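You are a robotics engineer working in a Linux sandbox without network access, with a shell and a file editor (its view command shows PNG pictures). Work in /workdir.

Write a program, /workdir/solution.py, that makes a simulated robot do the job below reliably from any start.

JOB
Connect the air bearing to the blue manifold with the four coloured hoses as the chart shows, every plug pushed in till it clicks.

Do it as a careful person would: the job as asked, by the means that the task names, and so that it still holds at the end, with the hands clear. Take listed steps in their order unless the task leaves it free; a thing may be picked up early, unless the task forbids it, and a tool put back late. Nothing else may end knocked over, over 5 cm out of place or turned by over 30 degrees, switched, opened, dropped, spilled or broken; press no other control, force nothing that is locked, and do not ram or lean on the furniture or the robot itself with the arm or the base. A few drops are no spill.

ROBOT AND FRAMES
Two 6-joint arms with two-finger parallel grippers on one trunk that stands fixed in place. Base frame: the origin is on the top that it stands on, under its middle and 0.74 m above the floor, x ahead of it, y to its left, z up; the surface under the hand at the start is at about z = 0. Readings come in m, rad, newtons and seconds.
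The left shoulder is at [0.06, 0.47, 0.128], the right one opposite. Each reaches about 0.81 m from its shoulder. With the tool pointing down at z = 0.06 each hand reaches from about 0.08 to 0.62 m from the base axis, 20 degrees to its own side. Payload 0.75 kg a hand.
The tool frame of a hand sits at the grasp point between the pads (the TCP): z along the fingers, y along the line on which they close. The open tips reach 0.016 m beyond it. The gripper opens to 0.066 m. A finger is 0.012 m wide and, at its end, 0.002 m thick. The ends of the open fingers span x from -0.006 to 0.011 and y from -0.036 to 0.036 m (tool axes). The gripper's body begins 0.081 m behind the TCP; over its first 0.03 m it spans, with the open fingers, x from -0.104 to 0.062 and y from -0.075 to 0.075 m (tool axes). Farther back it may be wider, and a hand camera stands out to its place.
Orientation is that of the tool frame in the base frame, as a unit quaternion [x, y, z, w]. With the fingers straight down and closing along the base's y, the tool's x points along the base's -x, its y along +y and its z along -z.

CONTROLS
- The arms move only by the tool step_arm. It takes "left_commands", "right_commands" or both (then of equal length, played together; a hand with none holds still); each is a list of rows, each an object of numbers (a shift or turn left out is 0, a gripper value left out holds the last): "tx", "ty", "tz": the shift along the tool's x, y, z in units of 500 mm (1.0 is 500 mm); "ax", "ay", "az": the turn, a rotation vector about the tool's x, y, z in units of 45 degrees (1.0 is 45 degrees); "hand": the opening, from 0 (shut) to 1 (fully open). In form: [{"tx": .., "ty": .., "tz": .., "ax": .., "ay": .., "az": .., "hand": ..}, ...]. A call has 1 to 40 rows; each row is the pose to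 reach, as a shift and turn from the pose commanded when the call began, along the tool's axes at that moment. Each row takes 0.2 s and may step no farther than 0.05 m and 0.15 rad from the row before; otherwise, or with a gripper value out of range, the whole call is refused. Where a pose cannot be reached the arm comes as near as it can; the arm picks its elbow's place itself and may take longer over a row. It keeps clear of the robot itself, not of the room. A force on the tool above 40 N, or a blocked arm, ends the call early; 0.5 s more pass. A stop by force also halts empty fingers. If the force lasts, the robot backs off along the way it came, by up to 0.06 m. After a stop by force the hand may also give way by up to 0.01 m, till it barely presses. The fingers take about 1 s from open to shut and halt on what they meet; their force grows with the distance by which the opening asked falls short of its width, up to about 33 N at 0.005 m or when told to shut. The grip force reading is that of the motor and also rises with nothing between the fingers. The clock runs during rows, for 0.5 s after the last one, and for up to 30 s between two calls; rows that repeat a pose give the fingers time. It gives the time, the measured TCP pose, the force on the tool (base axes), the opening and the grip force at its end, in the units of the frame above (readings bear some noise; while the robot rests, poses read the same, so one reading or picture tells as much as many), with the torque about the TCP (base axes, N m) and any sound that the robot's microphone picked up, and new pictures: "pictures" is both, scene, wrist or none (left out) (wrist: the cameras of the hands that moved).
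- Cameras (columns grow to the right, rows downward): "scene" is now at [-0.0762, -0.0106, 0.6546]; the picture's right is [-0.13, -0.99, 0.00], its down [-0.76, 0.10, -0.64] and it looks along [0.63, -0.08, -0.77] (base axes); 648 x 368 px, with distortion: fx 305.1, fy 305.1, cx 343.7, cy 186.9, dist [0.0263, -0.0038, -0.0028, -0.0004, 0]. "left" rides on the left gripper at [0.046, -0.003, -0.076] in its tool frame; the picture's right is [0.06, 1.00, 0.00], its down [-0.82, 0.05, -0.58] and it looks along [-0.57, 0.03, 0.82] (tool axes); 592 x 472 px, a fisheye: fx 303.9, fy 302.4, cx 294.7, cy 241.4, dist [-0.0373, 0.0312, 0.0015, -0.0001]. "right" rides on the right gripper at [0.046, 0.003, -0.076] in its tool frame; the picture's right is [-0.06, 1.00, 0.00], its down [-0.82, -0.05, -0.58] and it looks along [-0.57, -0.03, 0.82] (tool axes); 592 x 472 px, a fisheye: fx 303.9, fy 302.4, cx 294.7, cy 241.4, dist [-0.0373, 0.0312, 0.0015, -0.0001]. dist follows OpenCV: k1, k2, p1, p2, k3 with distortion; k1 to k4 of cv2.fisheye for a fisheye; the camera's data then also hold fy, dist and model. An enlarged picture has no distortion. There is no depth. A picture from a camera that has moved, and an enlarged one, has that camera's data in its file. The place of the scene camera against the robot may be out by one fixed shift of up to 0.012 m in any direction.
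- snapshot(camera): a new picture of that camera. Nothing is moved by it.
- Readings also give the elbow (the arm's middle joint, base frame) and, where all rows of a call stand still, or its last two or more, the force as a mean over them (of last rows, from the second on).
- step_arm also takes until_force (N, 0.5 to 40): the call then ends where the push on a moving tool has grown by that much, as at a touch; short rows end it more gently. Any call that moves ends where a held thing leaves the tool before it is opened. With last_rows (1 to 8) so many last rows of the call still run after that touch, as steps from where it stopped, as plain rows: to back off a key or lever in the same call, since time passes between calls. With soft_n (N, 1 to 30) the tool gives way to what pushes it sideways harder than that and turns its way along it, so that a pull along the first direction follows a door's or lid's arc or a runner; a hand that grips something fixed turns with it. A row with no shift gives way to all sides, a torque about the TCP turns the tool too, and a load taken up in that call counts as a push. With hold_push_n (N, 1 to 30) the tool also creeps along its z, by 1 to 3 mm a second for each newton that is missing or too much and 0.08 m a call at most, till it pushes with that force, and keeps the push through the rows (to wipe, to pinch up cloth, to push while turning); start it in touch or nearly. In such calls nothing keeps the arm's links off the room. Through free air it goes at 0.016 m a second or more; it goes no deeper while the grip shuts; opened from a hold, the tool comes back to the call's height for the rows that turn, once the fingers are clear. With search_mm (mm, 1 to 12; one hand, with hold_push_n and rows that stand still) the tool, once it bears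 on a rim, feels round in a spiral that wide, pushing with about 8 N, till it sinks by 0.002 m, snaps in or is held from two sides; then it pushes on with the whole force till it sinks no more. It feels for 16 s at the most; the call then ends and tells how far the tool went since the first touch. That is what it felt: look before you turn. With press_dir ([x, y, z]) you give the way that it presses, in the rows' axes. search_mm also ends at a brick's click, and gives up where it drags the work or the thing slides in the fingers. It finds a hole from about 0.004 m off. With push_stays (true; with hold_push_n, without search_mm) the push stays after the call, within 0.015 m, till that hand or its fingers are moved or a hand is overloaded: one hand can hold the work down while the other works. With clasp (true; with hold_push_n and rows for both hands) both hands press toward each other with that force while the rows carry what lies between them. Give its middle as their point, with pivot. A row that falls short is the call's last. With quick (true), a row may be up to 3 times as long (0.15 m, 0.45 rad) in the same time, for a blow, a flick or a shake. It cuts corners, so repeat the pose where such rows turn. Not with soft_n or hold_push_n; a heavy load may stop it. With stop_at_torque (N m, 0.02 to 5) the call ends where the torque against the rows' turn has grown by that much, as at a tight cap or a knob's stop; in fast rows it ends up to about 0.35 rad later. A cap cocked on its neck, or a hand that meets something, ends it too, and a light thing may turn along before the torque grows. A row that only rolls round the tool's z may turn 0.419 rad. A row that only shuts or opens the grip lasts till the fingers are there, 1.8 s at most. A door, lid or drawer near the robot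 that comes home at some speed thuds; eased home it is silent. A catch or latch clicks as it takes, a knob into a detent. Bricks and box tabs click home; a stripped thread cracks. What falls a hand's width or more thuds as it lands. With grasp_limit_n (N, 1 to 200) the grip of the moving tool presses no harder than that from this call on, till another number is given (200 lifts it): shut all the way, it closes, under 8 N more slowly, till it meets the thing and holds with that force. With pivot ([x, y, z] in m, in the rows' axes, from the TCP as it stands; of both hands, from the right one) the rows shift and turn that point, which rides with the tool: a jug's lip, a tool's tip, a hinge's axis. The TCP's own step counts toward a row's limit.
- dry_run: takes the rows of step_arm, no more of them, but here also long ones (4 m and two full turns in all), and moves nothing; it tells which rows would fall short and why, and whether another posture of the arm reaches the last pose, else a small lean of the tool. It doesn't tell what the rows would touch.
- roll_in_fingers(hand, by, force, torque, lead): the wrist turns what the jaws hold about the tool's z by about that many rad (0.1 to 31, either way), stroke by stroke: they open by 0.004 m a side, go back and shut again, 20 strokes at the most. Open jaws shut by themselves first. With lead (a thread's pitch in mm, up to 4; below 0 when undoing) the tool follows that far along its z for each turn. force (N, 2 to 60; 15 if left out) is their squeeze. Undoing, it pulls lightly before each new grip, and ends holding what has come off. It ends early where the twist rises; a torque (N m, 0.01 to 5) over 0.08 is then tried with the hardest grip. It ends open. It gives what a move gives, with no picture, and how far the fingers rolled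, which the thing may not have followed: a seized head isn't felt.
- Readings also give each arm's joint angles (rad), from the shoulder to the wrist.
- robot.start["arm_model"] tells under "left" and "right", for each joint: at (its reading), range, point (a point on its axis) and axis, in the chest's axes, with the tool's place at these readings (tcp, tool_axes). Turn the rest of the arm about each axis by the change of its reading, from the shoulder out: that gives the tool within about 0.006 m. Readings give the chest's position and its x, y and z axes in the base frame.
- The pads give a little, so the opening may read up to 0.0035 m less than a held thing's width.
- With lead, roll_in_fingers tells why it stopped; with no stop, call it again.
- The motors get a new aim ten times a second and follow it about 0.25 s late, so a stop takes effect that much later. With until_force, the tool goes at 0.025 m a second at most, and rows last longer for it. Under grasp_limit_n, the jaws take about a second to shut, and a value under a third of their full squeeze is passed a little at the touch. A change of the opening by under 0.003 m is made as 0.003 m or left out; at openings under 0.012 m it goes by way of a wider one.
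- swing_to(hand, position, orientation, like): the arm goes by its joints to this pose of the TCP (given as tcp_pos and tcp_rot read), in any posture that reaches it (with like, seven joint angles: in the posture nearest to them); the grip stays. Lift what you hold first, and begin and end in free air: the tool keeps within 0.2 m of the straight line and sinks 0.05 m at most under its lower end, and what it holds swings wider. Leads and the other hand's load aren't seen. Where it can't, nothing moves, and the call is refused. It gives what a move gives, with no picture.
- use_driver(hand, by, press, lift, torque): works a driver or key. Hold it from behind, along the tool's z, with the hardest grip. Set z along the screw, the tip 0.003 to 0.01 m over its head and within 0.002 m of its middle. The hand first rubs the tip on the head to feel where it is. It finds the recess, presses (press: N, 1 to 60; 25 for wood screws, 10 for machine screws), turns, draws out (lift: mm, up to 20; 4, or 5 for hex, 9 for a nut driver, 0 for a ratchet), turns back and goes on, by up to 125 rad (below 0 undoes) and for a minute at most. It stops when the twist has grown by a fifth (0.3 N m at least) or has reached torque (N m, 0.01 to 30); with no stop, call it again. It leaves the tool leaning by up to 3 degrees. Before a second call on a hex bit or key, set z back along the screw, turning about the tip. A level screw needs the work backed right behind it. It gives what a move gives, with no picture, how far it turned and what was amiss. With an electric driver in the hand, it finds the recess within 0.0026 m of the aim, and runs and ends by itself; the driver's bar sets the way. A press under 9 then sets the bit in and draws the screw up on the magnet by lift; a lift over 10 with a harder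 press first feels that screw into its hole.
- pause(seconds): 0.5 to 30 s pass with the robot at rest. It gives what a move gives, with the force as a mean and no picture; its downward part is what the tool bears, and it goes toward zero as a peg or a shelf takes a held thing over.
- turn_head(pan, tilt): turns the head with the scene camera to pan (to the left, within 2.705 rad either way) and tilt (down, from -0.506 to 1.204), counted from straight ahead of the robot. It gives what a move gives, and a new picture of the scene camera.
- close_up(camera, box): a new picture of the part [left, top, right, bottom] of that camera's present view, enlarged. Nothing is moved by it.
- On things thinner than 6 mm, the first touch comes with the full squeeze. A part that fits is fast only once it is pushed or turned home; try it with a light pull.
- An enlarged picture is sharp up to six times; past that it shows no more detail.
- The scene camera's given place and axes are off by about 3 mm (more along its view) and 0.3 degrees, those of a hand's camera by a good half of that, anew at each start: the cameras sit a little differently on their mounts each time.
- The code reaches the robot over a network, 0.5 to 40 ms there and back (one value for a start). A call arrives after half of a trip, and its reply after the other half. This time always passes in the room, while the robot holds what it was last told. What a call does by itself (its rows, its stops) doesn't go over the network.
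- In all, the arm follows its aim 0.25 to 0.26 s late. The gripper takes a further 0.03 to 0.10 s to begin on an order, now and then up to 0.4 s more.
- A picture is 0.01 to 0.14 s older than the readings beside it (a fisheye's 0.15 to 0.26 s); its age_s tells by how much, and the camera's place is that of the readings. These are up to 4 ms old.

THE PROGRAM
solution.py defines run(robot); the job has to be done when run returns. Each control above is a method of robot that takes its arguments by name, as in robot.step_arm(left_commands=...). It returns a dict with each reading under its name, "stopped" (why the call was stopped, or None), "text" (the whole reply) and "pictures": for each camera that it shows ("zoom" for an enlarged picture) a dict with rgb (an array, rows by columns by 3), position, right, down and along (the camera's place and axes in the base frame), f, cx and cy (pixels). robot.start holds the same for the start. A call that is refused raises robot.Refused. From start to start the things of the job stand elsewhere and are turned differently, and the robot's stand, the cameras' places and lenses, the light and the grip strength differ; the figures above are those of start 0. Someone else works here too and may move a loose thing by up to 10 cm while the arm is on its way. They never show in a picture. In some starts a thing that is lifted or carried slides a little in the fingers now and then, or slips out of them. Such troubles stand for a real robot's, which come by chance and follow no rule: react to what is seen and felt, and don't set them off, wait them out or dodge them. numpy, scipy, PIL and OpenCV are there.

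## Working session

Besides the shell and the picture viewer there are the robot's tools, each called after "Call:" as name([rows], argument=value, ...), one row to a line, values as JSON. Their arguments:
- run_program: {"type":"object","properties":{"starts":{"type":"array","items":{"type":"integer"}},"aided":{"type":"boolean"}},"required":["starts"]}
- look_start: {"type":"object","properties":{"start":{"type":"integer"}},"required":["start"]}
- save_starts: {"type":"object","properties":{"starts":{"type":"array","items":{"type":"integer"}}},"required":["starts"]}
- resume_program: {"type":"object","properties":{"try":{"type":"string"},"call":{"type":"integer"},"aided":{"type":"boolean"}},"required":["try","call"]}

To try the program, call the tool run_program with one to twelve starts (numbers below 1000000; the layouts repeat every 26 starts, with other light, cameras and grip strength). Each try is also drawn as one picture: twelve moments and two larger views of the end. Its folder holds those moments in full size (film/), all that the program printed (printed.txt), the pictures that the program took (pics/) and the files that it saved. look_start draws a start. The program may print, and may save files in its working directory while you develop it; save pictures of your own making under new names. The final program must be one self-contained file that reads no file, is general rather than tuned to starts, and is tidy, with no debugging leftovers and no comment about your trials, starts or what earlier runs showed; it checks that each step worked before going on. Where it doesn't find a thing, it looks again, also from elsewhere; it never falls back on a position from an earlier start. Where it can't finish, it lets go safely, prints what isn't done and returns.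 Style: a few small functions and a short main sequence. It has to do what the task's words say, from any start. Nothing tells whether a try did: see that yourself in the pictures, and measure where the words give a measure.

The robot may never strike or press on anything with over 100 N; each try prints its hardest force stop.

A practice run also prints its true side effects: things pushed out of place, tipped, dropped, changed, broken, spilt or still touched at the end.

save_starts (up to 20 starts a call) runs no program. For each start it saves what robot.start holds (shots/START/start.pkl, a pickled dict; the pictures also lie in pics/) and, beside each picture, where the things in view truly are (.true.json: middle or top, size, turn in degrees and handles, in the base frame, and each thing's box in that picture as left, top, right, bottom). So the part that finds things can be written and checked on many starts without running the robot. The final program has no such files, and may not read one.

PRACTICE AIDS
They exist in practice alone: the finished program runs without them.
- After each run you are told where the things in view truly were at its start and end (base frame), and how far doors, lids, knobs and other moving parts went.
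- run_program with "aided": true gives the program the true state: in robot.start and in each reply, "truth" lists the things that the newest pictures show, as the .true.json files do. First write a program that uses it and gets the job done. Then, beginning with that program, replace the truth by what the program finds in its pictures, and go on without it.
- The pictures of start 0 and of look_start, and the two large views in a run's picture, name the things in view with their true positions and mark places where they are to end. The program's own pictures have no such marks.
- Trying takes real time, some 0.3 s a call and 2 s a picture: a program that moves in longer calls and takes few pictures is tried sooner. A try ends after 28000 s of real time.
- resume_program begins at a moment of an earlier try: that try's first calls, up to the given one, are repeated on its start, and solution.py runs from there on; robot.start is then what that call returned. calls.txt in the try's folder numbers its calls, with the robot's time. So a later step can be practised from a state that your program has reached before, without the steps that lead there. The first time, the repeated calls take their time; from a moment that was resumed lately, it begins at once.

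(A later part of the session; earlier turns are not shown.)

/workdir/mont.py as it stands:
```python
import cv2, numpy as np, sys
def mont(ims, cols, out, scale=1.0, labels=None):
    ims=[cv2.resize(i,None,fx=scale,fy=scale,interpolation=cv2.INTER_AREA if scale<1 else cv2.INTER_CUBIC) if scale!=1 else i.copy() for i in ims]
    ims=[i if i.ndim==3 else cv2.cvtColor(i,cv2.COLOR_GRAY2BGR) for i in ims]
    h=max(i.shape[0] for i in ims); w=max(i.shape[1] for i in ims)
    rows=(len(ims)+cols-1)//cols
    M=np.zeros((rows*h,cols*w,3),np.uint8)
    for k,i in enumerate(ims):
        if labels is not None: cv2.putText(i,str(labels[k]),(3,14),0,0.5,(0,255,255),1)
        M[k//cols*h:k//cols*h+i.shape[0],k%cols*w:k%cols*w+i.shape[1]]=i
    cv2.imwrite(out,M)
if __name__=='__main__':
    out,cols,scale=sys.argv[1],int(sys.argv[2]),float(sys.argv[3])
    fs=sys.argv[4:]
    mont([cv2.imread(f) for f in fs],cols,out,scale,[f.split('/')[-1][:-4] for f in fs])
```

```bash
cd /workdir && cat src/c_spot.py src/d_chart.py src/e_arms.py
```

```text
def morph(mask, operation, width):
    return cv2.morphologyEx(mask, operation, cv2.getStructuringElement(cv2.MORPH_ELLIPSE, (width, width)))


def hose_mask(flat, colour):
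    """The pixels of a hose's colour in a picture of 1 px/mm, without wide things such as the manifold."""
    smooth = blur(flat, 0.8)
    tinted = tint(smooth, colour)
    mask = ((tinted > 0.17 * smooth.max(2) + 3) & (tinted > 0.45 * morph(tinted, cv2.MORPH_DILATE, 7))).astype(np.uint8)
    wide = cv2.morphologyEx(morph(mask, cv2.MORPH_CLOSE, 27), cv2.MORPH_OPEN, np.ones((43, 43), np.uint8))
    return mask & ~morph(wide, cv2.MORPH_DILATE, 13)


def spot_plugs(view, colour, plane, size):
    """Rough poses of the plugs of one colour near a plane: stubs with a hose at one end, the clearest first."""
    flat, points = view.flatten(plane, size, 0.001)
    mask = hose_mask(flat, colour)
    thick = np.argwhere(morph(mask, cv2.MORPH_ERODE, 9)[::2, ::2]) * 2
    thick = thick[::len(thick) // 1500 + 1]
    offsets = np.mgrid[-42:43:2, -42:43:2].reshape(2, -1).T
    patches = np.pad(mask, 42)[tuple(np.moveaxis(thick[:, None] + offsets + 42, -1, 0))]
    directions = np.array([heading(degrees) for degrees in range(0, 360, 6)])
    u, v = offsets @ directions[:, 1::-1].T, np.abs(offsets @ (directions[:, :2] * [1, -1]).T)
    regions = [(1.0, (np.abs(u) < 14) & (v < 8)), (0.8, (u < -22) & (u > -40) & (v < 6)),
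               (-0.6, (np.abs(u) < 16) & (v > 11) & (v < 16)), (-0.6, (u > 17) & (u < 32) & (v < 10)),
               (-0.4, (u < -16) & (u > -22) & (v < 10))]
    scores = patches @ sum(weight * region / region.sum(0) for weight, region in regions)
    plugs = []
    for k in np.argsort(-scores.max(1)):
        middle = points[tuple(thick[k])]
        if scores[k].max() > 0.95 and all(np.linalg.norm(middle - plug.p) > 0.019 for plug in plugs):
            plugs.append(Pose(middle, axes(plane.R @ directions[scores[k].argmax()], plane.z)))
    return plugs


def find_plug(view, colour, guess, within):
    """The exact pose of the plug nearest to a guess."""
    across = np.cross(guess.z, np.cross(guess.p - view.pose.p, guess.z))
    plugs = spot_plugs(view, colour, Pose(guess.p, axes(across, guess.z)), [2 * within + 0.09] * 2)
    plugs = [plug for plug in plugs if np.linalg.norm(plug.p - guess.p) < within and angle(plug.z, guess.z) < 75]
    for plug in sorted(plugs, key=lambda plug: np.linalg.norm(plug.p - guess.p))[:2] + [guess]:
        fitted, quality = fit_plug(view, colour, plug, slack=(0.015, 0.25))
        if quality > 0.3:
            return fitted
    raise Setback(f"the {colour} plug is not where it was expected")


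# ---------------------------------------------------------------- chart

def find_bar(view, colour):
    """The left and right ends of the chart's bar of one colour, in pixels."""
    smooth = blur(view.rgb, 0.7)
    mask = morph((tint(smooth, colour) > 0.17 * smooth.max(2) + 3).astype(np.uint8), cv2.MORPH_CLOSE, 9)
    bars = []
    for contour in cv2.findContours(mask, cv2.RETR_EXTERNAL, cv2.CHAIN_APPROX_NONE)[0]:
        corners = cv2.boxPoints(cv2.minAreaRect(contour))
        left, right = corners[np.argsort(corners[:, 0])].reshape(2, 2, 2)
        width, height = np.linalg.norm(right.mean(0) - left.mean(0)), np.linalg.norm(left[0] - left[1])
        if max(3 * height, 60) < width < 7 * height and cv2.contourArea(contour) > 0.6 * width * height:
            bars.append((width, [left.mean(0), right.mean(0)]))
    if not bars:
        raise Setback(f"the chart's {colour} row is not in view")
    return max(bars, key=lambda bar: bar[0])[1]


def lettering(patch):
    """The dark writing on a light patch, cropped and scaled so that equal words correlate."""
    grey = patch.mean(2)
    light, dark = np.percentile(grey, [85, 1])
    _, labels, boxes, _ = cv2.connectedComponentsWithStats((grey < 0.55 * light + 0.45 * dark).astype(np.uint8))
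    letter = (boxes[:, 1] > 0) & (boxes[:, 1] + boxes[:, 3] < len(grey)) & (boxes[:, 3] > 0.25 * len(grey))
    letter &= (boxes[:, 0] > 0) & (boxes[:, 0] + boxes[:, 2] < grey.shape[1])
    ink = letter[labels] & (labels > 0)
    x, y, width, height = cv2.boundingRect(ink.astype(np.uint8))
    if not width:
        return np.zeros(48 * 12)
    word = blur(cv2.resize(grey[y:y + height, x:x + width], (48, 12), interpolation=cv2.INTER_AREA), 0.7)
    return unit(word.ravel() - word.mean())


def read_chart(chart, bars, blocks, sockets):
    """For each hose colour, the outlet and the inlet whose labels match the words in its row of the chart."""
    top, bottom = bars[np.argsort(bars[:, 0, 1])[[0, -1]]]
    columns = []
    for end, (first, last), (offset, width) in ((0, (-0.42, -0.02), (0.023, 0.02)), (1, (0.02, 0.92), (-0.037, 0.05))):
        v, u = np.mgrid[-0.5:0.5:0.02, first:last:0.006][..., None]
        words = [lettering(sample(chart.rgb, bar[end] + u * (bar[1] - bar[0]) + v * (bottom - top)[end] / 3)) for bar in bars]
        labels = [lettering(blocks.flatten(Pose(socket + offset * heading(90), axes(-UP, heading(-90))), (width, 0.021), 0.0003)[0])
                  for socket in sockets[end]]
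        likeness = np.array(words) @ np.array(labels).T
        rows, matches = linear_sum_assignment(-likeness)
        if np.median(likeness[rows, matches]) < 0.5:
            raise Setback("the chart and the labels cannot be read")
        columns.append(matches.tolist())
    return dict(zip(COLOURS, zip(*columns)))


# ---------------------------------------------------------------- robot

def tool(azimuth, tilt=0):
    """The tool's orientation when it points down, tilted up towards an azimuth, with its camera behind."""
    return axes(heading(azimuth) * np.sin(np.radians(tilt)) - UP * np.cos(np.radians(tilt)), -heading(azimuth) - UP)


def mirrored(hand, x, y, z):
    return np.array([x, y * SIDES[hand], z])


def other(hand):
    return "right" if hand == "left" else "left"


def arm_azimuth(hand, position):
    return azimuth(position - mirrored(hand, *SHOULDER))


def wrist_yaw(hand, pose):
    """How far the tool is turned from the direction in which its arm points."""
    return wrap(azimuth(pose.R[:, 1]) - 90 - arm_azimuth(hand, pose.p))


class Rig:
    """The robot with its latest readings."""

    def __init__(self, robot):
        self.robot, self.state = robot, dict(robot.start)

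    def call(self, control, **arguments):
        reply = getattr(self.robot, control)(**arguments)
        self.state.update(reply)
        return reply

    def pose(self, hand):
        return Pose(self.state[hand + "_tcp_pos"], Rotation.from_quat(self.state[hand + "_tcp_rot"]).as_matrix())

    def holds(self, hand):
        return 0.010 < self.state[hand + "_opening"] < 0.018

    def look(self, camera, box=None):
        if box is None:
            return View(self.call("snapshot", camera=camera)["pictures"][camera])
        return View(self.call("close_up", camera=camera, box=[int(side) for side in box])["pictures"]["zoom"])

    def zoom(self, scene, middle, half):
        """An enlarged scene picture of the box with this middle and half size."""
        pixels = scene.project(middle + half * (2 * np.array(list(np.ndindex(2, 2, 2))) - 1))
        return self.look("scene", np.r_[np.maximum(pixels.min(0), 0), np.minimum(pixels.max(0), scene.rgb.shape[1::-1])])

    def move(self, goals, step=0.035, opening=None, **options):
        """Take the hands straight to their goal poses, arriving together; the opening is for empty hands."""
        ways = {}
        for hand, goal in goals.items():
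            way = self.pose(hand).inverse() @ goal
            ways[hand] = np.r_[way.p, Rotation.from_matrix(way.R).as_rotvec()]
        count = max(max(np.linalg.norm(way[:3]) / step, np.linalg.norm(way[3:]) / 0.13) for way in ways.values())
        count = int(np.clip(np.ceil(count), 1, 39))
        for hand, way in ways.items():
            way = way / np.repeat([0.5, np.pi / 4], 3)
            rows = [dict(zip(("tx", "ty", "tz", "ax", "ay", "az"), (way * min(k / count, 1)).tolist()))
                    for k in range(1, count + 2)]
            if opening is not None and not self.holds(hand):
                rows[0]["hand"] = opening / 0.066
            options[hand + "_commands"] = rows
        reply = self.call("step_arm", **options)
        if reply["stopped"]:
            raise Setback(f"a move was stopped ({reply['stopped']})")
        return reply

    def swing(self, hand, goal, **options):
        """A move whose turn about the vertical goes the way that the wrist allows."""
        start = self.pose(hand)
        yaws = wrist_yaw(hand, start), wrist_yaw(hand, goal)
        if abs(yaws[0] - yaws[1]) > 60:
            middle = (start.p + goal.p) / 2
            middle[2] = max(middle[2], 0.27)
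            self.move({hand: Pose(middle, tool(arm_azimuth(hand, middle) + np.mean(yaws)))}, **options)
        self.move({hand: goal}, **options)

    def grip(self, hand, opening):
        return self.call("step_arm", **{hand + "_commands": [{"hand": opening / 0.066}]})
```

```bash
cd /workdir && cat src/f_bench.py src/g_handle.py src/h_insert.py
```

```text
# ---------------------------------------------------------------- the bench

def find_sockets(view):
    """The manifold's and the bearing's row of four sockets, each from far to near."""
    rings, rows = spot_rings(view, Pose([0.3, 0, SOCKET_Z]), (0.55, 0.6))[:14], []
    for far in rings:
        for near in rings:
            if abs(far[0] - near[0] - 3 * PITCH) < 0.012 and abs(far[1] - near[1]) < 0.04:
                gaps = np.linalg.norm(np.linspace(far, near, 4)[:, None] - rings, axis=2)
                if (gaps.min(1) < 0.004).sum() >= 3:
                    rows.append(np.linspace(far, near, 4))
    if len(rows) != 2:
        raise Setback("the two rows of sockets are not both in view")
    return np.array(sorted(rows, key=lambda row: -row[0, 1]))


class Bench:
    """Where the sockets and the chart are, and which two sockets each hose is to join."""

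    def __init__(self, rig, pan, tilt):
        self.scene = View(rig.call("turn_head", pan=pan, tilt=tilt)["pictures"]["scene"])
        blocks = rig.zoom(self.scene, np.array([0.3, -0.03, SOCKET_Z]), np.array([0.21, 0.23, 0]))
        sockets = find_sockets(blocks)
        chart = rig.zoom(self.scene, sockets[:, 0].mean(0) + [0.22, -0.03, 0.07], np.array([0.15, 0.35, 0.1]))
        bars = np.array([find_bar(chart, colour) for colour in COLOURS])
        self.plan = read_chart(chart, bars, blocks, sockets)
        self.chart = chart.on_level(bars[np.argmax(bars[:, 0, 1])], 0).mean(0)
        eye, scale = self.scene.pose.p * [1, 1, 0] + UP * SOCKET_Z, 3 * PITCH / np.linalg.norm(sockets[:, 0] - sockets[:, 3], axis=1).mean()
        self.sockets = eye + (sockets - eye) * scale

    def socket(self, colour, hand):
        row = list(SIDES).index(hand)
        return self.sockets[row, self.plan[colour][row]]

    def room(self, point):
        """How far a point lies from the blocks and the chart, seen from above."""
        manifold, inlets = self.sockets.mean(1)[:, :2]
        boxes = [(manifold + [0, 0.012], [0.087, 0.028]), (inlets - [0, 0.024], [0.087, 0.039]),
                 (inlets - [0, 0.108], [0.04, 0.045]), (self.chart[:2] + [0.2, 0], [0.27, 0.21])]
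        return min(np.linalg.norm(np.maximum(np.abs(point[:2] - middle) - half, 0)) for middle, half in boxes)


def survey(rig):
    for pan, tilt in ((0, 0.95), (0.15, 0.85), (-0.15, 1.05), (0, 0.75)):
        try:
            return Bench(rig, pan, tilt)
        except Setback as setback:
            print(f"Looking again: {setback}.")
    raise Setback("the sockets or the chart were not found")


def loose_plugs(rig, bench, colours):
    """The plugs of these hoses that lie on the table, as (colour, pose), the best to begin with first."""
    found = []
    for y in (0.24, -0.3):
        plane = Pose([0.29, y, 0.008])
        view = rig.zoom(bench.scene, plane.p, np.array([0.31, 0.33, 0]))
        flat, points = view.flatten(plane, (0.62, 0.66), 0.001)
        masks = {colour: hose_mask(flat, colour) for colour in COLOURS}
        for colour in colours:
            others = sum(mask for name, mask in masks.items() if name != colour) > 0
            covered = (others & (morph(masks[colour], cv2.MORPH_CLOSE, 3) == 0) & (bridged(masks[colour]) > 0)).sum() > 8
            for plug in spot_plugs(view, colour, plane, (0.62, 0.66)):
                room = min(bench.room(plug.p), np.linalg.norm(points[others] - plug.p, axis=1).min(initial=1))
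                if bench.room(plug.p) > 0.005:
                    found.append(((covered, colours.index(colour), -min(room, 0.05)), colour, plug))
    return [entry[1:] for entry in sorted(found, key=lambda entry: entry[0])]


def bridged(mask):
    """A mask with its short gaps filled in."""
    lines = [np.ones((1, 15)), np.ones((15, 1)), np.eye(11), np.eye(11)[::-1]]
    return sum(cv2.morphologyEx(mask, cv2.MORPH_CLOSE, line.astype(np.uint8)) for line in lines)


# ---------------------------------------------------------------- getting both plugs in hand

def park(rig):
    for hand, side in SIDES.items():
        goal = Pose(mirrored(hand, 0.28, 0.45, 0.32), tool(-40 * side))
        if np.linalg.norm(rig.pose(hand).p - goal.p) > 0.03:
            rig.swing(hand, goal, step=0.045)


def pick_up(rig, colour, plug):
    """Grip a lying plug from above with the nearer hand, and lift the hose clear of the table."""
    hand = "left" if plug.p[1] > 0 else "right"
    yaw = wrap(azimuth(-plug.z) - arm_azimuth(hand, plug.p))

    def above(height):
        turned = yaw + wrap(azimuth(-plug.z) - arm_azimuth(hand, plug.p) - yaw)
        return Pose(plug.p + UP * (0.010 + height), tool(arm_azimuth(hand, plug.p) + np.clip(turned, -170, 170)))

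    rig.swing(hand, above(0.12), opening=0.066)
    plug = find_plug(rig.look(hand), colour, plug, 0.04)
    for height in (0.05, 0.02, 0.02, 0.02):
        rig.move({hand: above(height)}, opening=0.04 if height > 0.02 else 0.028)
        plug = find_plug(rig.look(hand), colour, plug, 0.02)
        if height < 0.03 and np.linalg.norm((plug.p - rig.pose(hand).p)[:2]) < 0.003:
            break
    for _ in range(3):
        rig.move({hand: above(0)}, step=0.01)
        if abs(rig.pose(hand).p[2] - above(0).p[2]) < 0.0015:
            break
    rig.grip(hand, 0)
    if not rig.holds(hand):
        raise Setback(f"the fingers missed the {colour} plug")
    rig.move({hand: rig.pose(hand).shifted(UP * 0.16)})
    rig.move({hand: Pose((rig.pose(hand).p + mirrored(hand, 0.25, 0.27, 0.5)) / 2, rig.pose(hand).R)})
    rig.swing(hand, Pose(mirrored(hand, 0.25, 0.27, 0.34), tool(-90 * SIDES[hand])))
    rig.move({hand: Pose(mirrored(hand, 0.25, 0.22, 0.42), tool(-90 * SIDES[hand], 55))})


def held_plug(rig, hand, colour):
    """The pose of the held plug in the tool's frame."""
    view, pose, fits = rig.look(hand, [150, 40, 440, 330]), rig.pose(hand), []
    for lean, middle in ((LEAN, [0.005, 0, 0.008]), (90, [0, 0, 0.01])):
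        guess = Pose(middle, axes(turn([0, np.radians(lean), 0]) @ UP, heading(90)))
        fits.append(fit_plug(view, colour, pose @ guess, reach=0.006))
    return pose.inverse() @ max(fits, key=lambda fit: fit[1])[0]


def well_held(plug):
    """Whether the fingers hold a plug's upper half at a slant at which it can be pushed in."""
    above_middle = plug.p[0] / max(plug.z[0], 0.1)
    return abs(angle(plug.z, UP) - LEAN + 2) < 8 and 0.001 < above_middle < 0.012 and plug(-above_middle * UP)[2] < 0.012


def take_hanging(rig, hand, colour):
    """Let the hose arch over from the other hand, and grip its free plug at a slant."""
    holder, ahead = other(hand), heading(-90 * SIDES[hand])
    tilt = np.clip(angle(held_plug(rig, holder, colour).z, UP), 40, 70)
    top = Pose(mirrored(holder, 0.25, 0.04, 0.42), tool(-90 * SIDES[holder], tilt))
    plug = Pose(top.p - 0.05 * ahead - 0.135 * UP, axes(0.25 * ahead - UP, ahead))
    rig.move({holder: top, hand: Pose(plug.p - 0.11 * ahead, tool(azimuth(ahead), LEAN + 14))}, opening=0.066)
    rig.call("pause", seconds=0.5)
    plug = find_plug(rig.look(hand), colour, plug, 0.09)
    # The tool stays rolled a little against the plug, so that the hose passes beside the hand's housing.
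    askew = 0.2 * heading(0) * np.sign(plug.p[0] - top.p[0])

    def grasp(back):
        R = axes(plug.z + askew, ahead) @ axes(-UP, heading(0)).T @ tool(0, LEAN)
        return Pose(plug(-0.006 * UP) - 0.004 * R[:, 2] - back * ahead, R)

    for back in (0.045, 0.012, 0, 0, 0):
        rig.move({hand: grasp(back)})
        plug = find_plug(rig.look(hand), colour, plug, 0.025)
        if back == 0 and np.linalg.norm((rig.pose(hand).p - grasp(0).p) * [0.4, 1, 1]) < 0.002:
            break
    rig.grip(hand, 0)
    if not rig.holds(hand):
        raise Setback(f"the fingers missed the hanging {colour} plug")


def let_go(rig, hand):
    rig.grip(hand, 0.04)
    rig.move({hand: rig.pose(hand).shifted(mirrored(hand, 0, 0.1, 0.01))})


def hold_both_ends(rig, colour):
    """From one plug in hand to both plugs held at a slant; gives their poses in the tools' frames."""
    for _ in range(8):
        for hand in SIDES:
            if not rig.holds(hand):
                take_hanging(rig, hand, colour)
        plugs = {hand: held_plug(rig, hand, colour) for hand in SIDES}
        if all(map(well_held, plugs.values())):
            return plugs
        let_go(rig, max(SIDES, key=lambda hand: (not well_held(plugs[hand]), rig.pose(hand).p[2])))
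    raise Setback(f"the {colour} plugs do not sit well in the fingers")


# ---------------------------------------------------------------- plugging in

class End:
    """One hand with its plug, steered to its socket by the hand's camera."""

    def __init__(self, rig, bench, hand, colour, plug):
        self.rig, self.hand, self.colour, self.plug = rig, hand, colour, plug
        self.socket = bench.socket(colour, hand)
        self.rings = np.array(sorted(bench.sockets.reshape(-1, 3), key=lambda ring: np.linalg.norm(ring - self.socket)))
        self.camera_error = None

    def over_socket(self, height):
        """The tool pose that, going by the readings alone, puts the plug upright this high over the socket."""
        side = SIDES[self.hand]
        R = tool(-side * max(90, 22 - side * arm_azimuth(self.hand, self.socket)), LEAN)
        R = turn_between(R @ self.plug.z, -UP) @ R
        return Pose(self.socket + UP * height - R @ self.plug(TIP * UP), R)

    def look(self):
        """Measure where the plug's tip is from the socket, and how the plug leans."""
        if self.camera_error is None:
            view = self.rig.look(self.hand)
            self.camera_error = view.pose.inverse() @ match_rings(view, self.rings, Pose()) @ view.pose
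        view, pose = self.rig.look(self.hand, [150, 0, 440, 290]), self.rig.pose(self.hand)
        plug, plug_fit = fit_plug(view, self.colour, pose @ self.plug)
        error, ring_fit = fit_rings(view, self.rings, view.pose @ self.camera_error @ view.pose.inverse())
        self.plug, self.camera_error = pose.inverse() @ plug, view.pose.inverse() @ error @ view.pose
        plug = error.inverse() @ plug
        self.offset, self.axis, self.quality = plug(TIP * UP) - self.socket, plug.z, (plug_fit, ring_fit)

    def aligned(self, height):
        """The tool pose that, going by the last look, puts the plug upright this high over the socket."""
        pose = self.rig.pose(self.hand)
        return pose.turned(turn_between(self.axis, -UP), pose(self.plug(TIP * UP))).shifted(UP * height - self.offset)

    def enter(self):
        """Line the plug up with its socket and lower the stem into the hole."""
        for height in (0.010, 0.006):
            self.look()
            self.rig.move({self.hand: self.aligned(height)})
        self.look()
        self.mouth, self.surplus = self.aligned(0), 0.0
        for _ in range(14):
            aside = np.linalg.norm((self.rig.pose(self.hand).p - self.mouth.p)[:2])
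            self.sink(0.003 if aside < 0.0008 or self.depth() > 0 else np.clip(-0.002 - self.depth(), 0, 0.003))
            if self.depth() > 0.008:
                return
        raise Setback(f"the {self.colour} plug does not enter its socket")

    def depth(self):
        return self.mouth.p[2] - self.rig.pose(self.hand).p[2]

    def sink(self, step):
        """Go down a little while steering back over the hole; the surplus is what the soft arm takes up."""
        before = self.depth()
        reply = self.rig.move({self.hand: self.mouth.shifted(-UP * (before + step))}, step=0.003)
        self.surplus += step - (self.depth() - before)
        return reply

    def push_home(self):
        """Push ever harder till the plug clicks, then take the load off."""
        clicked = False
        while not clicked and self.surplus < 0.04 and self.depth() < 0.024 and self.rig.state[self.hand + "_ft_force"][2] < 34:
            clicked = "snap" in self.sink(0.004)["text"]
        self.sink(0.004 - self.surplus)
        if not clicked:
            raise Setback(f"the {self.colour} plug did not click")


def plug_in(rig, bench, colour, plugs):
    ends = [End(rig, bench, hand, colour, plugs[hand]) for hand in SIDES]
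    for height in (0.21, 0.06, 0.02):
        rig.move({end.hand: end.over_socket(height) for end in ends}, step=0.025)
    for end in ends:
        end.enter()
    for end in ends:
        end.push_home()
    for hand in SIDES:
        rig.grip(hand, 0.026)
    rig.move({hand: rig.pose(hand) @ Pose(-0.05 * UP) for hand in SIDES}, step=0.015)
    rig.move({hand: rig.pose(hand).shifted(mirrored(hand, 0, 0.08, 0.1)) for hand in SIDES})
```

```bash
cd /workdir && cat exp/dbg.py exp/fake.py exp/e13.py exp/e14.py lv.py; ls runs | tail -20
```

```text
import time as _time, builtins as _b
_log=open('log.txt','w')
LOUD=[False]
def print(*a):
    _b.print(*a,file=_log,flush=True)
    if LOUD[0]: _b.print(*a)
np.set_printoptions(precision=3, suppress=True, linewidth=220)
_call = Rig.call
_n = [0]
def _dbg_call(self, control, **a):
    t = _time.time()
    try:
        r = _call(self, control, **a)
    except Exception as e:
        print('   !! refused', control, e); raise
    if control in ('step_arm','swing_to','pause','turn_head'): _n[0] += 1
    ex = [l for l in r['text'].split('\n') if not l.startswith(('left_', 'right_', 'time_s', 'chest', 'head pan','taken')) and 'times; it has' not in l and 'joints allow' not in l and l.strip()]
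    if ex: print('   >>', control, [e[:200] for e in ex])
    return r
Rig.call = _dbg_call
_move = Rig.move
VERBOSE = [True]
def _dbg_move(self, goals, *a, **k):
    r = _move(self, goals, *a, **k)
    for h, g in goals.items():
        p = self.pose(h)
        if VERBOSE[0]: print(f"t={r['time_s']} {h[0]} {p.p} err {np.round((p.p-g.p)*1000,1)} {np.degrees(np.linalg.norm(Rotation.from_matrix(p.R@g.R.T).as_rotvec())):.1f}° F {r[h+'_ft_force']} op {r[h+'_opening']} q {np.round(np.array(r[h+'_joint angles'])[4:],2)}")
    return r
Rig.move = _dbg_move
def truth(rig, c='red'):
    return [(t['centre'], t.get('tilt'), t.get('yaw')) for t in rig.state.get('truth', []) if c + ' hose plug' in t['name']]
def _wrap(name, fmt, owner=None):
    g = globals(); f = getattr(owner, name) if owner else g[name]
    def w(*a, **k):
        r = f(*a, **k); print('   ', name, fmt(r, *a)); return r
    setattr(owner, name, w) if owner else g.__setitem__(name, w)
_wrap('fit_plug', lambda r, v, *a: f'{r[0].p} {r[0].z} q {r[1]:.2f}')
_wrap('held_plug', lambda r, rig, h, c: f'{h} p {np.round(r.p*1000,1)} z {r.z} lean {angle(r.z,UP):.0f} above {r.p[0]/r.z[0]*1000:.1f} ok {well_held(r)}')
_wrap('look', lambda r, e: f'{e.hand} off {np.round(e.offset*1000,1)} tilt {np.round(np.degrees(e.axis[:2]),1)} q {np.round(e.quality,2)} E {np.round(np.degrees(Rotation.from_matrix(e.camera_error.R).as_rotvec()),1)} lean {angle(e.plug.z,UP):.0f} p {np.round(e.plug.p*1000,1)}', End)
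_wrap('sink', lambda r, e, s: f'{e.hand} depth {e.depth()*1000:.1f} surplus {e.surplus*1000:.1f}', End)
_wrap('grip', lambda r, rig, h, o: f"{h} {rig.state[h+'_opening']} {rig.state[h+'_finger_force']}", Rig)
_wrap('loose_plugs', lambda r, *a: [(c, p.p[:2].round(3).tolist(), round(azimuth(p.z))) for c, p in r])
def fake_bench(rig, x, y):
    b=Bench.__new__(Bench); b.sockets=np.array([[[x-PITCH*i,yy,SOCKET_Z] for i in range(4)] for yy in (y,y-0.12)])
    b.plan={'red': (2, 0), 'yellow': (1, 3), 'blue': (0, 1), 'green': (3, 2)}; b.chart=np.array([x+0.16,y-0.06,0]); b.scene=rig.look('scene'); return b
def run(robot):
    rig=Rig(robot)
    park(rig); bench=survey(rig); print(bench.plan,bench.chart,bench.sockets[:,0])
    colour,plug=loose_plugs(rig,bench,list(COLOURS))[0]
    pick_up(rig,colour,plug)
    plugs=hold_both_ends(rig,colour)
    rig.look('scene')
    plug_in(rig,bench,colour,plugs)
    park(rig)
    rig.zoom(bench.scene,bench.sockets.mean((0,1))+0.07*UP,np.array([0.13,0.13,0.1]))
_sink=End.sink
def sink(self,step):
    r=_sink(self,step)
    if self.depth()>0.002:
        keep=self.plug,self.camera_error; self.look(); self.camera_error=keep[1]
    return r
End.sink=sink
def run(robot):
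    rig=Rig(robot); bench=fake_bench(rig,0.379,0.084)
    ends=[End(rig,bench,h,'red',held_plug(rig,h,'red')) for h in SIDES]
    for e in ends: e.enter(); e.push_home()
import json, glob, sys, time
for f in sorted(glob.glob('/workdir/src/*.py')): exec(open(f).read())
from mont import mont
np.set_printoptions(precision=4, suppress=True, linewidth=200)
def loadpic(f):
    p=json.load(open(f.replace('.png','.json')))
    p={k:(np.array(v) if isinstance(v,list) else v) for k,v in p.items()}
    p['rgb']=cv2.imread(f)[:,:,::-1].copy(); return p
def load(f): return View(loadpic(f))
def bgr(v,gain=1.0): return np.clip(v.rgb[:,:,::-1]*gain,0,255).astype(np.uint8).copy()
def dots(im,uv,col=(0,255,0)):
    for u in np.asarray(uv).reshape(-1,2):
        if np.isfinite(u).all() and abs(u).max()<5000: cv2.circle(im,tuple(int(round(k*16)) for k in u),12,col,-1,cv2.LINE_AA,4)
def drawplug(im,v,pose,col=(0,255,0)):
    for pr in (BODY,STEM): dots(im,v.project(pose(silhouette(v,pose,pr,50)[0])),col)
def drawrings(im,v,T,S,col=(255,0,255)):
    for r in (RING_INNER,RING_OUTER): dots(im,v.project(T(S[:,None]+circle(r,20))),col)
018_start4
018_start5
018_start6
018_start7
018_start8
018_start9
019_start14
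019_start15
019_start16
019_start17
019_start18
019_start19
019_start20
019_start21
019_start22
019_start23
019_start24
019_start25
020_start3
021_start3
```

View /workdir/start0/pics/000_scene.png

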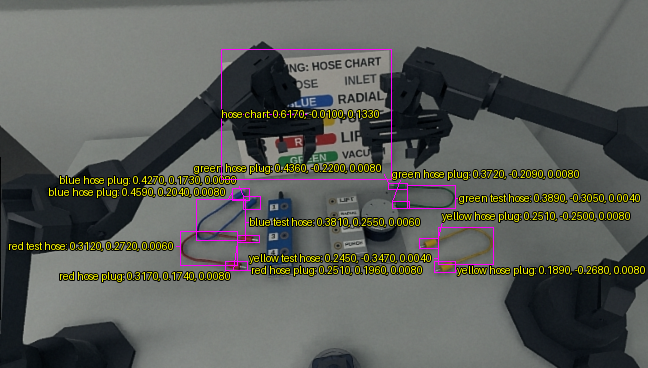

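```bash
cd /workdir && ls runs/020_start3 runs/020_start3/film runs/021_start3; cat runs/020_start3/printed.txt; cat $(find runs/020_start3 -name log.txt) | cut -c1-200 | head -150
```

```text
runs/020_start3:
calls.txt
film
film.png
log.txt
pics
printed.txt
solution.py

runs/020_start3/film:
00_0s.png
01_8s.png
02_22s.png
03_39s.png
04_51s.png
05_57s.png
06_68s.png
07_80s.png
08_91s.png
09_109s.png
10_123s.png
11_129s.png

runs/021_start3:
calls.txt
film
film.png
log.txt
pics
printed.txt
solution.py
t=1.8 l [0.283 0.253 0.293] err [ 1.9 -2.6 -1.1] 0.5° F [7.3, -7.8, 5.3] op 0.0659 q [0.   1.77 0.23]
t=3.5 l [0.281 0.45  0.321] err [1.2 0.4 0.5] 0.6° F [6.6, -1.1, 4.1] op 0.0659 q [ 0.01  1.88 -0.62]
t=5.0 r [ 0.297 -0.309  0.275] err [ 2.2  1.5 -0.3] 0.3° F [6.5, 5.4, 3.7] op 0.0659 q [0.   1.71 0.13]
t=6.6 r [ 0.277 -0.452  0.319] err [-3.4 -2.4 -1.5] 0.8° F [2.1, 1.4, -4.7] op 0.0659 q [ 0.    1.89 -0.62]
{'red': (2, 0), 'yellow': (1, 3), 'blue': (0, 1), 'green': (3, 2)} [0.538 0.029 0.   ] [[ 0.379  0.084  0.036]
 [ 0.378 -0.037  0.036]]
    loose_plugs [('red', [0.254, 0.25], -60), ('red', [0.198, 0.216], -60), ('yellow', [0.254, -0.27], 90), ('yellow', [0.318, -0.272], 90), ('blue', [0.336, 0.22], -90), ('blue', [0.4, 0.21], -90), (
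t=11.9 l [0.264 0.355 0.273] err [-3.9  4.3  2.8] 0.2° F [-0.1, 0.5, 3.5] op 0.0659 q [-0.    1.72  1.16]
t=15.1 l [0.256 0.25  0.137] err [ 2.2 -0.4 -1.3] 0.2° F [-1.4, 1.0, 2.1] op 0.0659 q [-0.    1.24  2.94]
    fit_plug [0.259 0.244 0.002] [ 0.512 -0.857  0.051] q 0.61
t=16.6 l [0.259 0.244 0.064] err [-0.6  0.5  2.8] 0.1° F [0.9, 0.1, 5.0] op 0.04 q [-0.    0.99  2.96]
    fit_plug [0.258 0.243 0.007] [ 0.494 -0.869  0.009] q 0.64
t=17.6 l [0.257 0.242 0.035] err [-0.5 -0.7 -1.6] 0.5° F [-1.2, 1.2, 3.2] op 0.028 q [-0.    0.88  2.95]
    fit_plug [0.257 0.243 0.007] [ 0.492 -0.87   0.   ] q 0.57
t=18.9 l [0.258 0.242 0.018] err [ 0.9 -1.2  1.2] 0.5° F [0.1, -1.3, 4.4] op 0.028 q [-0.    0.82  2.94]
    grip left 0.0146 32.0
t=21.8 l [0.255 0.244 0.17 ] err [-1.6  1.2 -6.7] 1.2° F [2.7, -1.1, -5.9] op 0.0146 q [-0.    1.38  2.94]
t=23.5 l [0.25  0.261 0.339] err [-2.6  3.6  3.6] 1.1° F [-4.4, 5.2, -8.0] op 0.0146 q [-0.    1.93  2.91]
t=27.3 l [0.253 0.263 0.339] err [ 2.6 -2.6 -0.1] 0.3° F [2.2, -2.7, 2.7] op 0.0146 q [-0.    1.93  1.07]
t=31.0 l [0.25  0.269 0.339] err [ 0.  -1.4 -1.5] 0.6° F [6.1, -8.0, 6.7] op 0.0146 q [ 0.    1.93 -0.75]
t=33.4 l [0.252 0.224 0.421] err [2.4 4.2 1. ] 0.4° F [6.7, -2.5, 6.3] op 0.0146 q [ 0.86  1.49 -1.03]
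    fit_plug [0.252 0.213 0.417] [-0.015 -0.017 -1.   ] q 0.28
    fit_plug [0.252 0.217 0.418] [-0.025  0.593 -0.805] q 0.71
    held_plug left p [-1.5 -0.2  7.9] z [ 1.    -0.023 -0.019] lean 91 above -1.5 ok False
t=36.5 l [0.246 0.04  0.421] err [-4.3  0.3  1. ] 0.6° F [-4.2, 7.9, -6.0] op 0.0146 q [ 0.87  0.84 -0.94]
t=36.5 r [ 0.253 -0.12   0.287] err [ 3.  -0.4  1.7] 0.8° F [1.3, -0.5, 5.4] op 0.0659 q [ 1.12  0.83 -1.42]
    fit_plug [ 0.316 -0.004  0.31 ] [-0.224  0.323 -0.92 ] q 0.42
t=39.0 r [ 0.317 -0.054  0.31 ] err [-0.5 -0.2 -7.4] 0.9° F [-8.8, -6.1, -4.0] op 0.0659 q [ 1.21  0.86 -1.42]
    fit_plug [ 0.307 -0.019  0.308] [-0.212  0.237 -0.948] q 0.71
t=40.1 r [ 0.306 -0.035  0.315] err [-1.8  0.4 -0. ] 0.4° F [-7.5, -7.1, -4.0] op 0.0659 q [ 1.03  0.83 -1.24]
    fit_plug [ 0.304 -0.02   0.305] [-0.217  0.217 -0.952] q 0.46
t=41.1 r [ 0.307 -0.026  0.313] err [ 1.8 -1.3  0.6] 0.2° F [-6.7, -8.9, -4.8] op 0.0659 q [ 0.99  0.82 -1.19]
    fit_plug [ 0.303 -0.02   0.305] [-0.243  0.17  -0.955] q 0.57
t=42.3 r [ 0.306 -0.024  0.313] err [1.  0.4 0.6] 0.4° F [-7.8, -8.8, -4.4] op 0.0659 q [ 0.9   0.87 -1.09]
    fit_plug [ 0.303 -0.017  0.307] [-0.26   0.155 -0.953] q 0.65
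t=43.4 r [ 0.304 -0.021  0.315] err [-0.4  0.3  0.2] 0.4° F [-8.1, -7.6, -5.6] op 0.0659 q [ 0.87  0.89 -1.03]
    fit_plug [ 0.304 -0.016  0.309] [-0.273  0.141 -0.952] q 0.51
    grip right 0.0146 32.0
    fit_plug [0.246 0.028 0.42 ] [ 0.027 -0.17  -0.985] q 0.42
    fit_plug [0.246 0.033 0.42 ] [-0.006  0.392 -0.92 ] q 0.73
    held_plug left p [-1.2 -0.3  7.2] z [ 0.999 -0.017 -0.051] lean 93 above -1.2 ok False
    fit_plug [ 0.303 -0.014  0.309] [-0.086  0.174 -0.981] q 0.64
    fit_plug [ 0.302 -0.008  0.308] [-0.07  -0.292 -0.954] q 0.40
    held_plug right p [1.7 1.6 8.7] z [0.756 0.022 0.655] lean 49 above 2.3 ok True
    grip left 0.0395 0.0
t=48.0 l [0.249 0.139 0.431] err [ 3.2 -1.1 -1.2] 0.3° F [6.0, -5.5, 4.9] op 0.0395 q [ 1.02  1.08 -1.08]
    fit_plug [ 0.303 -0.014  0.309] [-0.084  0.173 -0.981] q 0.60
    fit_plug [ 0.302 -0.008  0.308] [-0.071 -0.266 -0.961] q 0.44
    held_plug right p [1.7 1.6 8.7] z [0.756 0.021 0.654] lean 49 above 2.3 ok True
t=50.0 r [ 0.251 -0.038  0.415] err [ 1.   2.1 -4.8] 0.4° F [-4.7, -6.9, -9.8] op 0.0146 q [ 0.46  1.26 -0.57]
t=50.0 l [0.249 0.121 0.291] err [-0.9  0.8  5.8] 0.9° F [-0.3, 0.7, 3.2] op 0.0655 q [ 1.14  0.83 -1.42]
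    fit_plug [ 0.198 -0.009  0.281] [ 0.289 -0.198 -0.937] q 0.81
t=52.5 l [0.192 0.041 0.283] err [-4.8  0.6 -5.4] 0.6° F [-2.6, 7.3, -3.6] op 0.0655 q [ 0.84  0.5  -1.08]
    fit_plug [ 0.198 -0.009  0.287] [ 0.277 -0.194 -0.941] q 0.86
t=53.8 l [0.199 0.008 0.294] err [ 2.3  0.2 -0.5] 0.4° F [-4.6, 7.7, -3.9] op 0.0655 q [ 0.74  0.49 -0.96]
    fit_plug [ 0.198 -0.009  0.286] [ 0.278 -0.205 -0.939] q 0.75
t=54.9 l [ 0.196 -0.004  0.293] err [-0.4 -0.1 -0.6] 0.5° F [-3.7, 8.4, -2.7] op 0.0655 q [ 0.74  0.49 -0.96]
    fit_plug [ 0.198 -0.008  0.287] [ 0.279 -0.206 -0.938] q 0.63
    grip left 0.0146 32.5
    fit_plug [ 0.196 -0.007  0.286] [ 0.132 -0.225 -0.965] q 0.73
    fit_plug [ 0.197 -0.011  0.286] [ 0.108  0.124 -0.986] q 0.41
    held_plug left p [ 6.3 -0.2  5.8] z [0.754 0.054 0.655] lean 49 above 8.3 ok True
    fit_plug [ 0.25  -0.033  0.41 ] [-0.021  0.002 -1.   ] q 0.51
    fit_plug [ 0.25  -0.029  0.408] [-0.015 -0.383 -0.923] q 0.36
    held_plug right p [1.9 0.9 8.6] z [0.753 0.018 0.658] lean 49 above 2.5 ok True
t=59.2 l [0.293 0.084 0.283] err [-2.2  0.5 -1.5] 0.6° F [-6.8, 4.8, 0.7] op 0.0146 q [ 0.75  1.   -1.02]
t=59.2 r [ 0.377 -0.044  0.293] err [-2.4 -2.1  9.7] 0.7° F [1.1, 0.4, 4.9] op 0.0146 q [ 0.69  1.06 -1.03]
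t=61.3 l [0.298 0.082 0.14 ] err [ 3.1 -2.2  5.5] 0.7° F [0.1, -0.1, 5.5] op 0.0146 q [ 1.06  0.7  -1.52]
t=61.3 r [ 0.379 -0.04   0.133] err [ 0.2  2.8 -0.1] 0.4° F [0.6, 0.8, 4.5] op 0.0147 q [ 0.98  0.74 -1.49]
t=62.5 l [0.296 0.084 0.096] err [0.4 0.  0.7] 0.1° F [1.3, -0.3, 5.2] op 0.0146 q [ 1.25  0.64 -1.74]
t=62.5 r [ 0.38  -0.043  0.095] err [ 0.7 -0.3  1.4] 0.2° F [2.5, 0.4, 3.2] op 0.0147 q [ 1.08  0.69 -1.63]
    fit_plug [0.295 0.083 0.087] [-0.007 -0.007 -1.   ] q 0.57
    look left off [-3.6 -3.  22.9] tilt [-2.2 -1.2] q [0.57 0.54] E [0.7 0.1 1.9] lean 49 p [ 6.  -0.3  5.9]
t=63.8 l [0.299 0.086 0.081] err [ 1.1  0.1 -0.3] 0.6° F [1.8, -0.4, 4.3] op 0.0146 q [ 1.29  0.59 -1.82]
    fit_plug [0.298 0.086 0.073] [ 0.03   0.002 -1.   ] q 0.63
    look left off [1.1 0.1 8.8] tilt [-0.  -0.7] q [0.63 0.37] E [0.7 0.1 1.8] lean 48 p [ 6.3 -0.4  5.5]
t=64.9 l [0.297 0.086 0.076] err [-0.7  0.5 -1.2] 0.3° F [-0.5, 1.9, 3.9] op 0.0146 q [ 1.28  0.58 -1.81]
    fit_plug [0.296 0.087 0.068] [ 0.033  0.026 -0.999] q 0.62
    look left off [-1.3  0.9  3.9] tilt [-0.2  0.8] q [0.62 0.27] E [0.6 0.  2.1] lean 49 p [ 6.2 -0.5  5.1]
t=66.0 l [0.298 0.085 0.076] err [-0.6 -1.2  0.2] 0.3° F [-1.8, 1.7, 3.9] op 0.0146 q [ 1.3   0.58 -1.84]
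    fit_plug [0.297 0.085 0.067] [ 0.035  0.01  -0.999] q 0.72
    look left off [-0.  -1.2  3.2] tilt [ 0.2 -0.4] q [0.72 0.37] E [0.9 0.  1.8] lean 49 p [ 6.1 -0.5  5.6]
t=67.1 l [0.298 0.085 0.075] err [-0.1 -1.  -0.3] 0.5° F [-0.7, 0.7, 3.3] op 0.0146 q [ 1.31  0.58 -1.84]
    fit_plug [0.297 0.085 0.067] [ 0.034  0.008 -0.999] q 0.68
    look left off [-0.1 -1.3  2.7] tilt [ 0.2 -0.3] q [0.68 0.3 ] E [0.7 0.1 1.8] lean 49 p [ 6.2 -0.5  5.6]
t=68.2 l [0.297 0.086 0.074] err [-0.9  0.1 -1.7] 0.5° F [0.4, 0.5, -0.5] op 0.0146 q [ 1.29  0.58 -1.82]
    fit_plug [0.297 0.087 0.065] [ 0.024  0.029 -0.999] q 0.73
    look left off [-1.   0.8  1.2] tilt [-0.3  1. ] q [0.73 0.29] E [ 0.6 -0.1  1.7] lean 49 p [ 6.5 -0.3  5.2]
t=69.4 l [0.299 0.086 0.076] err [0.9 0.2 0. ] 0.4° F [0.3, -1.7, 1.0] op 0.0146 q [ 1.31  0.59 -1.84]
    fit_plug [0.298 0.086 0.067] [ 0.029  0.018 -0.999] q 0.64
    look left off [0.9 0.2 3. ] tilt [-0.1  0.1] q [0.64 0.31] E [ 0.8 -0.   1.8] lean 49 p [ 6.4 -0.3  5.1]
t=70.6 l [0.299 0.086 0.076] err [ 0.8 -0.2  0.2] 0.3° F [2.5, -3.2, 1.3] op 0.0146 q [ 1.32  0.59 -1.86]
    fit_plug [0.298 0.086 0.067] [ 0.032  0.011 -0.999] q 0.66
    look left off [0.7 0.2 3. ] tilt [-0.2 -0. ] q [0.66 0.34] E [ 0.6 -0.2  2.1] lean 49 p [ 6.4 -0.6  5.6]
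t=71.7 l [0.298 0.086 0.075] err [ 0.4  0.4 -0.5] 0.4° F [3.7, -3.3, 2.0] op 0.0146 q [ 1.32  0.59 -1.86]
    fit_plug [0.298 0.086 0.067] [ 0.027  0.011 -1.   ] q 0.64
    look left off [ 0.3 -0.   2.7] tilt [-0.1 -0.4] q [0.64 0.33] E [ 0.9 -0.1  1.8] lean 49 p [ 6.6 -0.5  5.4]
t=73.0 l [0.297 0.086 0.074] err [-0.5 -0.   1.6] 0.4° F [1.9, -0.7, 2.5] op 0.0146 q [ 1.33  0.58 -1.87]
    sink left depth -1.3 surplus 1.6
t=74.2 l [0.297 0.086 0.071] err [-1.   0.8  0.5] 0.1° F [-2.5, 2.6, 3.1] op 0.0146 q [ 1.33  0.58 -1.87]
    sink left depth 1.2 surplus 2.1
t=75.3 l [0.297 0.086 0.069] err [-0.2  0.8  0.2] 0.2° F [-3.4, 4.4, 5.1] op 0.0146 q [ 1.34  0.58 -1.88]
    sink left depth 4.0 surplus 2.3
t=76.5 l [0.298 0.086 0.067] err [ 0.5 -0.   1.8] 0.1° F [-3.7, 6.4, 7.8] op 0.0147 q [ 1.35  0.58 -1.89]
    sink left depth 5.2 surplus 4.1
    fit_plug [ 0.378 -0.038  0.084] [-0.    -0.018 -1.   ] q 0.63
    look right off [-10.4   0.6  10. ] tilt [ 3.3 -1.7] q [0.63 0.24] E [-0.9 -4.6  3.8] lean 50 p [1.6 1.  8.8]
t=77.7 r [ 0.39  -0.046  0.087] err [-0.8 -1.2 -2.5] 0.3° F [-9.4, -6.2, 1.2] op 0.0146 q [ 1.12  0.75 -1.64]
    fit_plug [ 0.389 -0.04   0.08 ] [-0.059 -0.003 -0.998] q 0.58
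    look right off [-1.7 -1.1  5.4] tilt [-0.3 -1.4] q [0.58 0.23] E [-1.4 -4.8  3.5] lean 50 p [1.8 1.5 9.3]
t=78.8 r [ 0.393 -0.044  0.09 ] err [0.7 2.5 3.2] 0.7° F [-1.1, -0.8, 3.6] op 0.0146 q [ 1.18  0.75 -1.7 ]
    fit_plug [ 0.391 -0.038  0.083] [-0.048  0.048 -0.998] q 0.53
    look right off [0.3 2.7 9.1] tilt [0.5 0.3] q [0.53 0.44] E [-2.6 -4.2  3.7] lean 49 p [2.  1.2 8.8]
t=79.9 r [ 0.392 -0.046  0.086] err [-0.2  0.4  1.8] 0.2° F [0.9, 0.0, 3.0] op 0.0146 q [ 1.18  0.75 -1.7 ]
    fit_plug [ 0.391 -0.04   0.079] [-0.056  0.044 -0.997] q 0.62
    look right off [-0.3  0.4  5.5] tilt [0.1 0.2] q [0.62 0.37] E [-2.4 -4.2  3.7] lean 49 p [1.8 1.4 8.4]
t=81.0 r [ 0.392 -0.046  0.084] err [-0.5  0.3  0.2] 0.2° F [2.3, 1.4, 3.9] op 0.0146 q [ 1.18  0.75 -1.71]
    fit_plug [ 0.39  -0.041  0.077] [-0.053  0.039 -0.998] q 0.51
    look right off [-0.2 -0.7  2.9] tilt [ 0.3 -0.2] q [0.51 0.34] E [-2.5 -4.1  3.8] lean 49 p [2.4 1.6 8. ]
t=82.1 r [ 0.392 -0.047  0.081] err [-0.5 -2.1 -2.7] 0.6° F [-4.5, -2.3, 2.3] op 0.0146 q [ 1.18  0.76 -1.7 ]
    fit_plug [ 0.391 -0.042  0.074] [-0.066  0.022 -0.998] q 0.63
    look right off [-0.6 -2.5  0.3] tilt [-0.3 -1.2] q [0.63 0.32] E [-2.6 -4.3  3.8] lean 50 p [2.3 1.3 8. ]
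t=83.2 r [ 0.392 -0.045  0.083] err [-0.3  0.4 -0.7] 0.2° F [-0.3, -0.9, 2.8] op 0.0146 q [ 1.21  0.76 -1.73]
    fit_plug [ 0.391 -0.039  0.076] [-0.059  0.047 -0.997] q 0.54
    look right off [-0.6  0.4  1.9] tilt [-0.1  0.1] q [0.54 0.32] E [-2.8 -4.1  3.7] lean 50 p [1.5 1.1 8.5]
t=84.4 r [ 0.393 -0.045  0.083] err [-0.4  0.6 -0.8] 0.3° F [-1.3, 0.0, 2.5] op 0.0146 q [ 1.21  0.76 -1.73]
    fit_plug [ 0.391 -0.039  0.077] [-0.064  0.024 -0.998] q 0.55
    look right off [-0.5  0.6  2.6] tilt [-0.3 -1. ] q [0.55 0.33] E [-2.5 -4.2  3.6] lean 51 p [1.8 1.1 8.4]
t=85.5 r [ 0.396 -0.045  0.085] err [2.9 0.9 1.9] 0.6° F [2.0, 1.3, 3.2] op 0.0146 q [ 1.23  0.76 -1.76]
    fit_plug [ 0.394 -0.039  0.079] [-0.048  0.08  -0.996] q 0.57
    look right off [2.8 2.3 4.8] tilt [0.3 2. ] q [0.57 0.4 ] E [-2.7 -4.4  3.5] lean 49 p [2.  1.2 8.5]
t=86.8 r [ 0.393 -0.048  0.079] err [-0.5 -1.7 -3.1] 1.1° F [0.9, 1.4, -0.5] op 0.0146 q [ 1.2   0.75 -1.72]
    sink right depth 1.5 surplus -3.1
t=87.9 r [ 0.392 -0.047  0.079] err [-1.  -1.   2.8] 0.3° F [-6.3, -4.2, 1.9] op 0.0146 q [ 1.18  0.75 -1.72]
    sink right depth 1.7 surplus -0.3
t=89.1 r [ 0.392 -0.046  0.077] err [-0.8  0.4  0.8] 0.5° F [-6.8, -7.3, 4.3] op 0.0146 q [ 1.18  0.74 -1.73]
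    sink right depth 3.9 surplus 0.5
t=90.2 r [ 0.393 -0.046  0.076] err [0.  0.2 2.6] 0.4° F [-8.7, -9.5, 10.2] op 0.0146 q [ 1.2   0.75 -1.74]
    sink right depth 4.3 surplus 3.1
t=91.4 r [ 0.393 -0.045  0.076] err [0.  1.  2.6] 0.3° F [-3.0, -7.4, 9.8] op 0.0147 q [ 1.2   0.74 -1.74]
    sink right depth 4.7 surplus 5.7
t=92.5 r [ 0.393 -0.045  0.075] err [0.  0.9 2. ] 0.4° F [-3.2, -5.6, 12.6] op 0.0147 q [ 1.21  0.74 -1.75]
    sink right depth 5.7 surplus 7.7
t=93.7 l [0.299 0.084 0.067] err [ 1.2 -2.1  3.5] 0.7° F [-2.1, 6.0, 10.2] op 0.0146 q [ 1.37  0.58 -1.92]
    sink left depth 5.7 surplus 7.6
t=94.8 l [0.299 0.083 0.067] err [ 1.1 -2.4  3.8] 0.6° F [1.4, -0.9, 11.7] op 0.0146 q [ 1.37  0.58 -1.92]
    sink left depth 5.9 surplus 11.4
t=95.9 l [0.299 0.083 0.066] err [ 1.  -2.4  3.7] 0.6° F [2.2, -2.7, 12.9] op 0.0146 q [ 1.37  0.58 -1.92]
    sink left depth 6.2 surplus 15.1
t=97.1 l [0.298 0.085 0.062] err [ 0.4 -0.7  0. ] 0.7° F [3.7, -5.7, 10.3] op 0.0146 q [ 1.36  0.57 -1.92]
```

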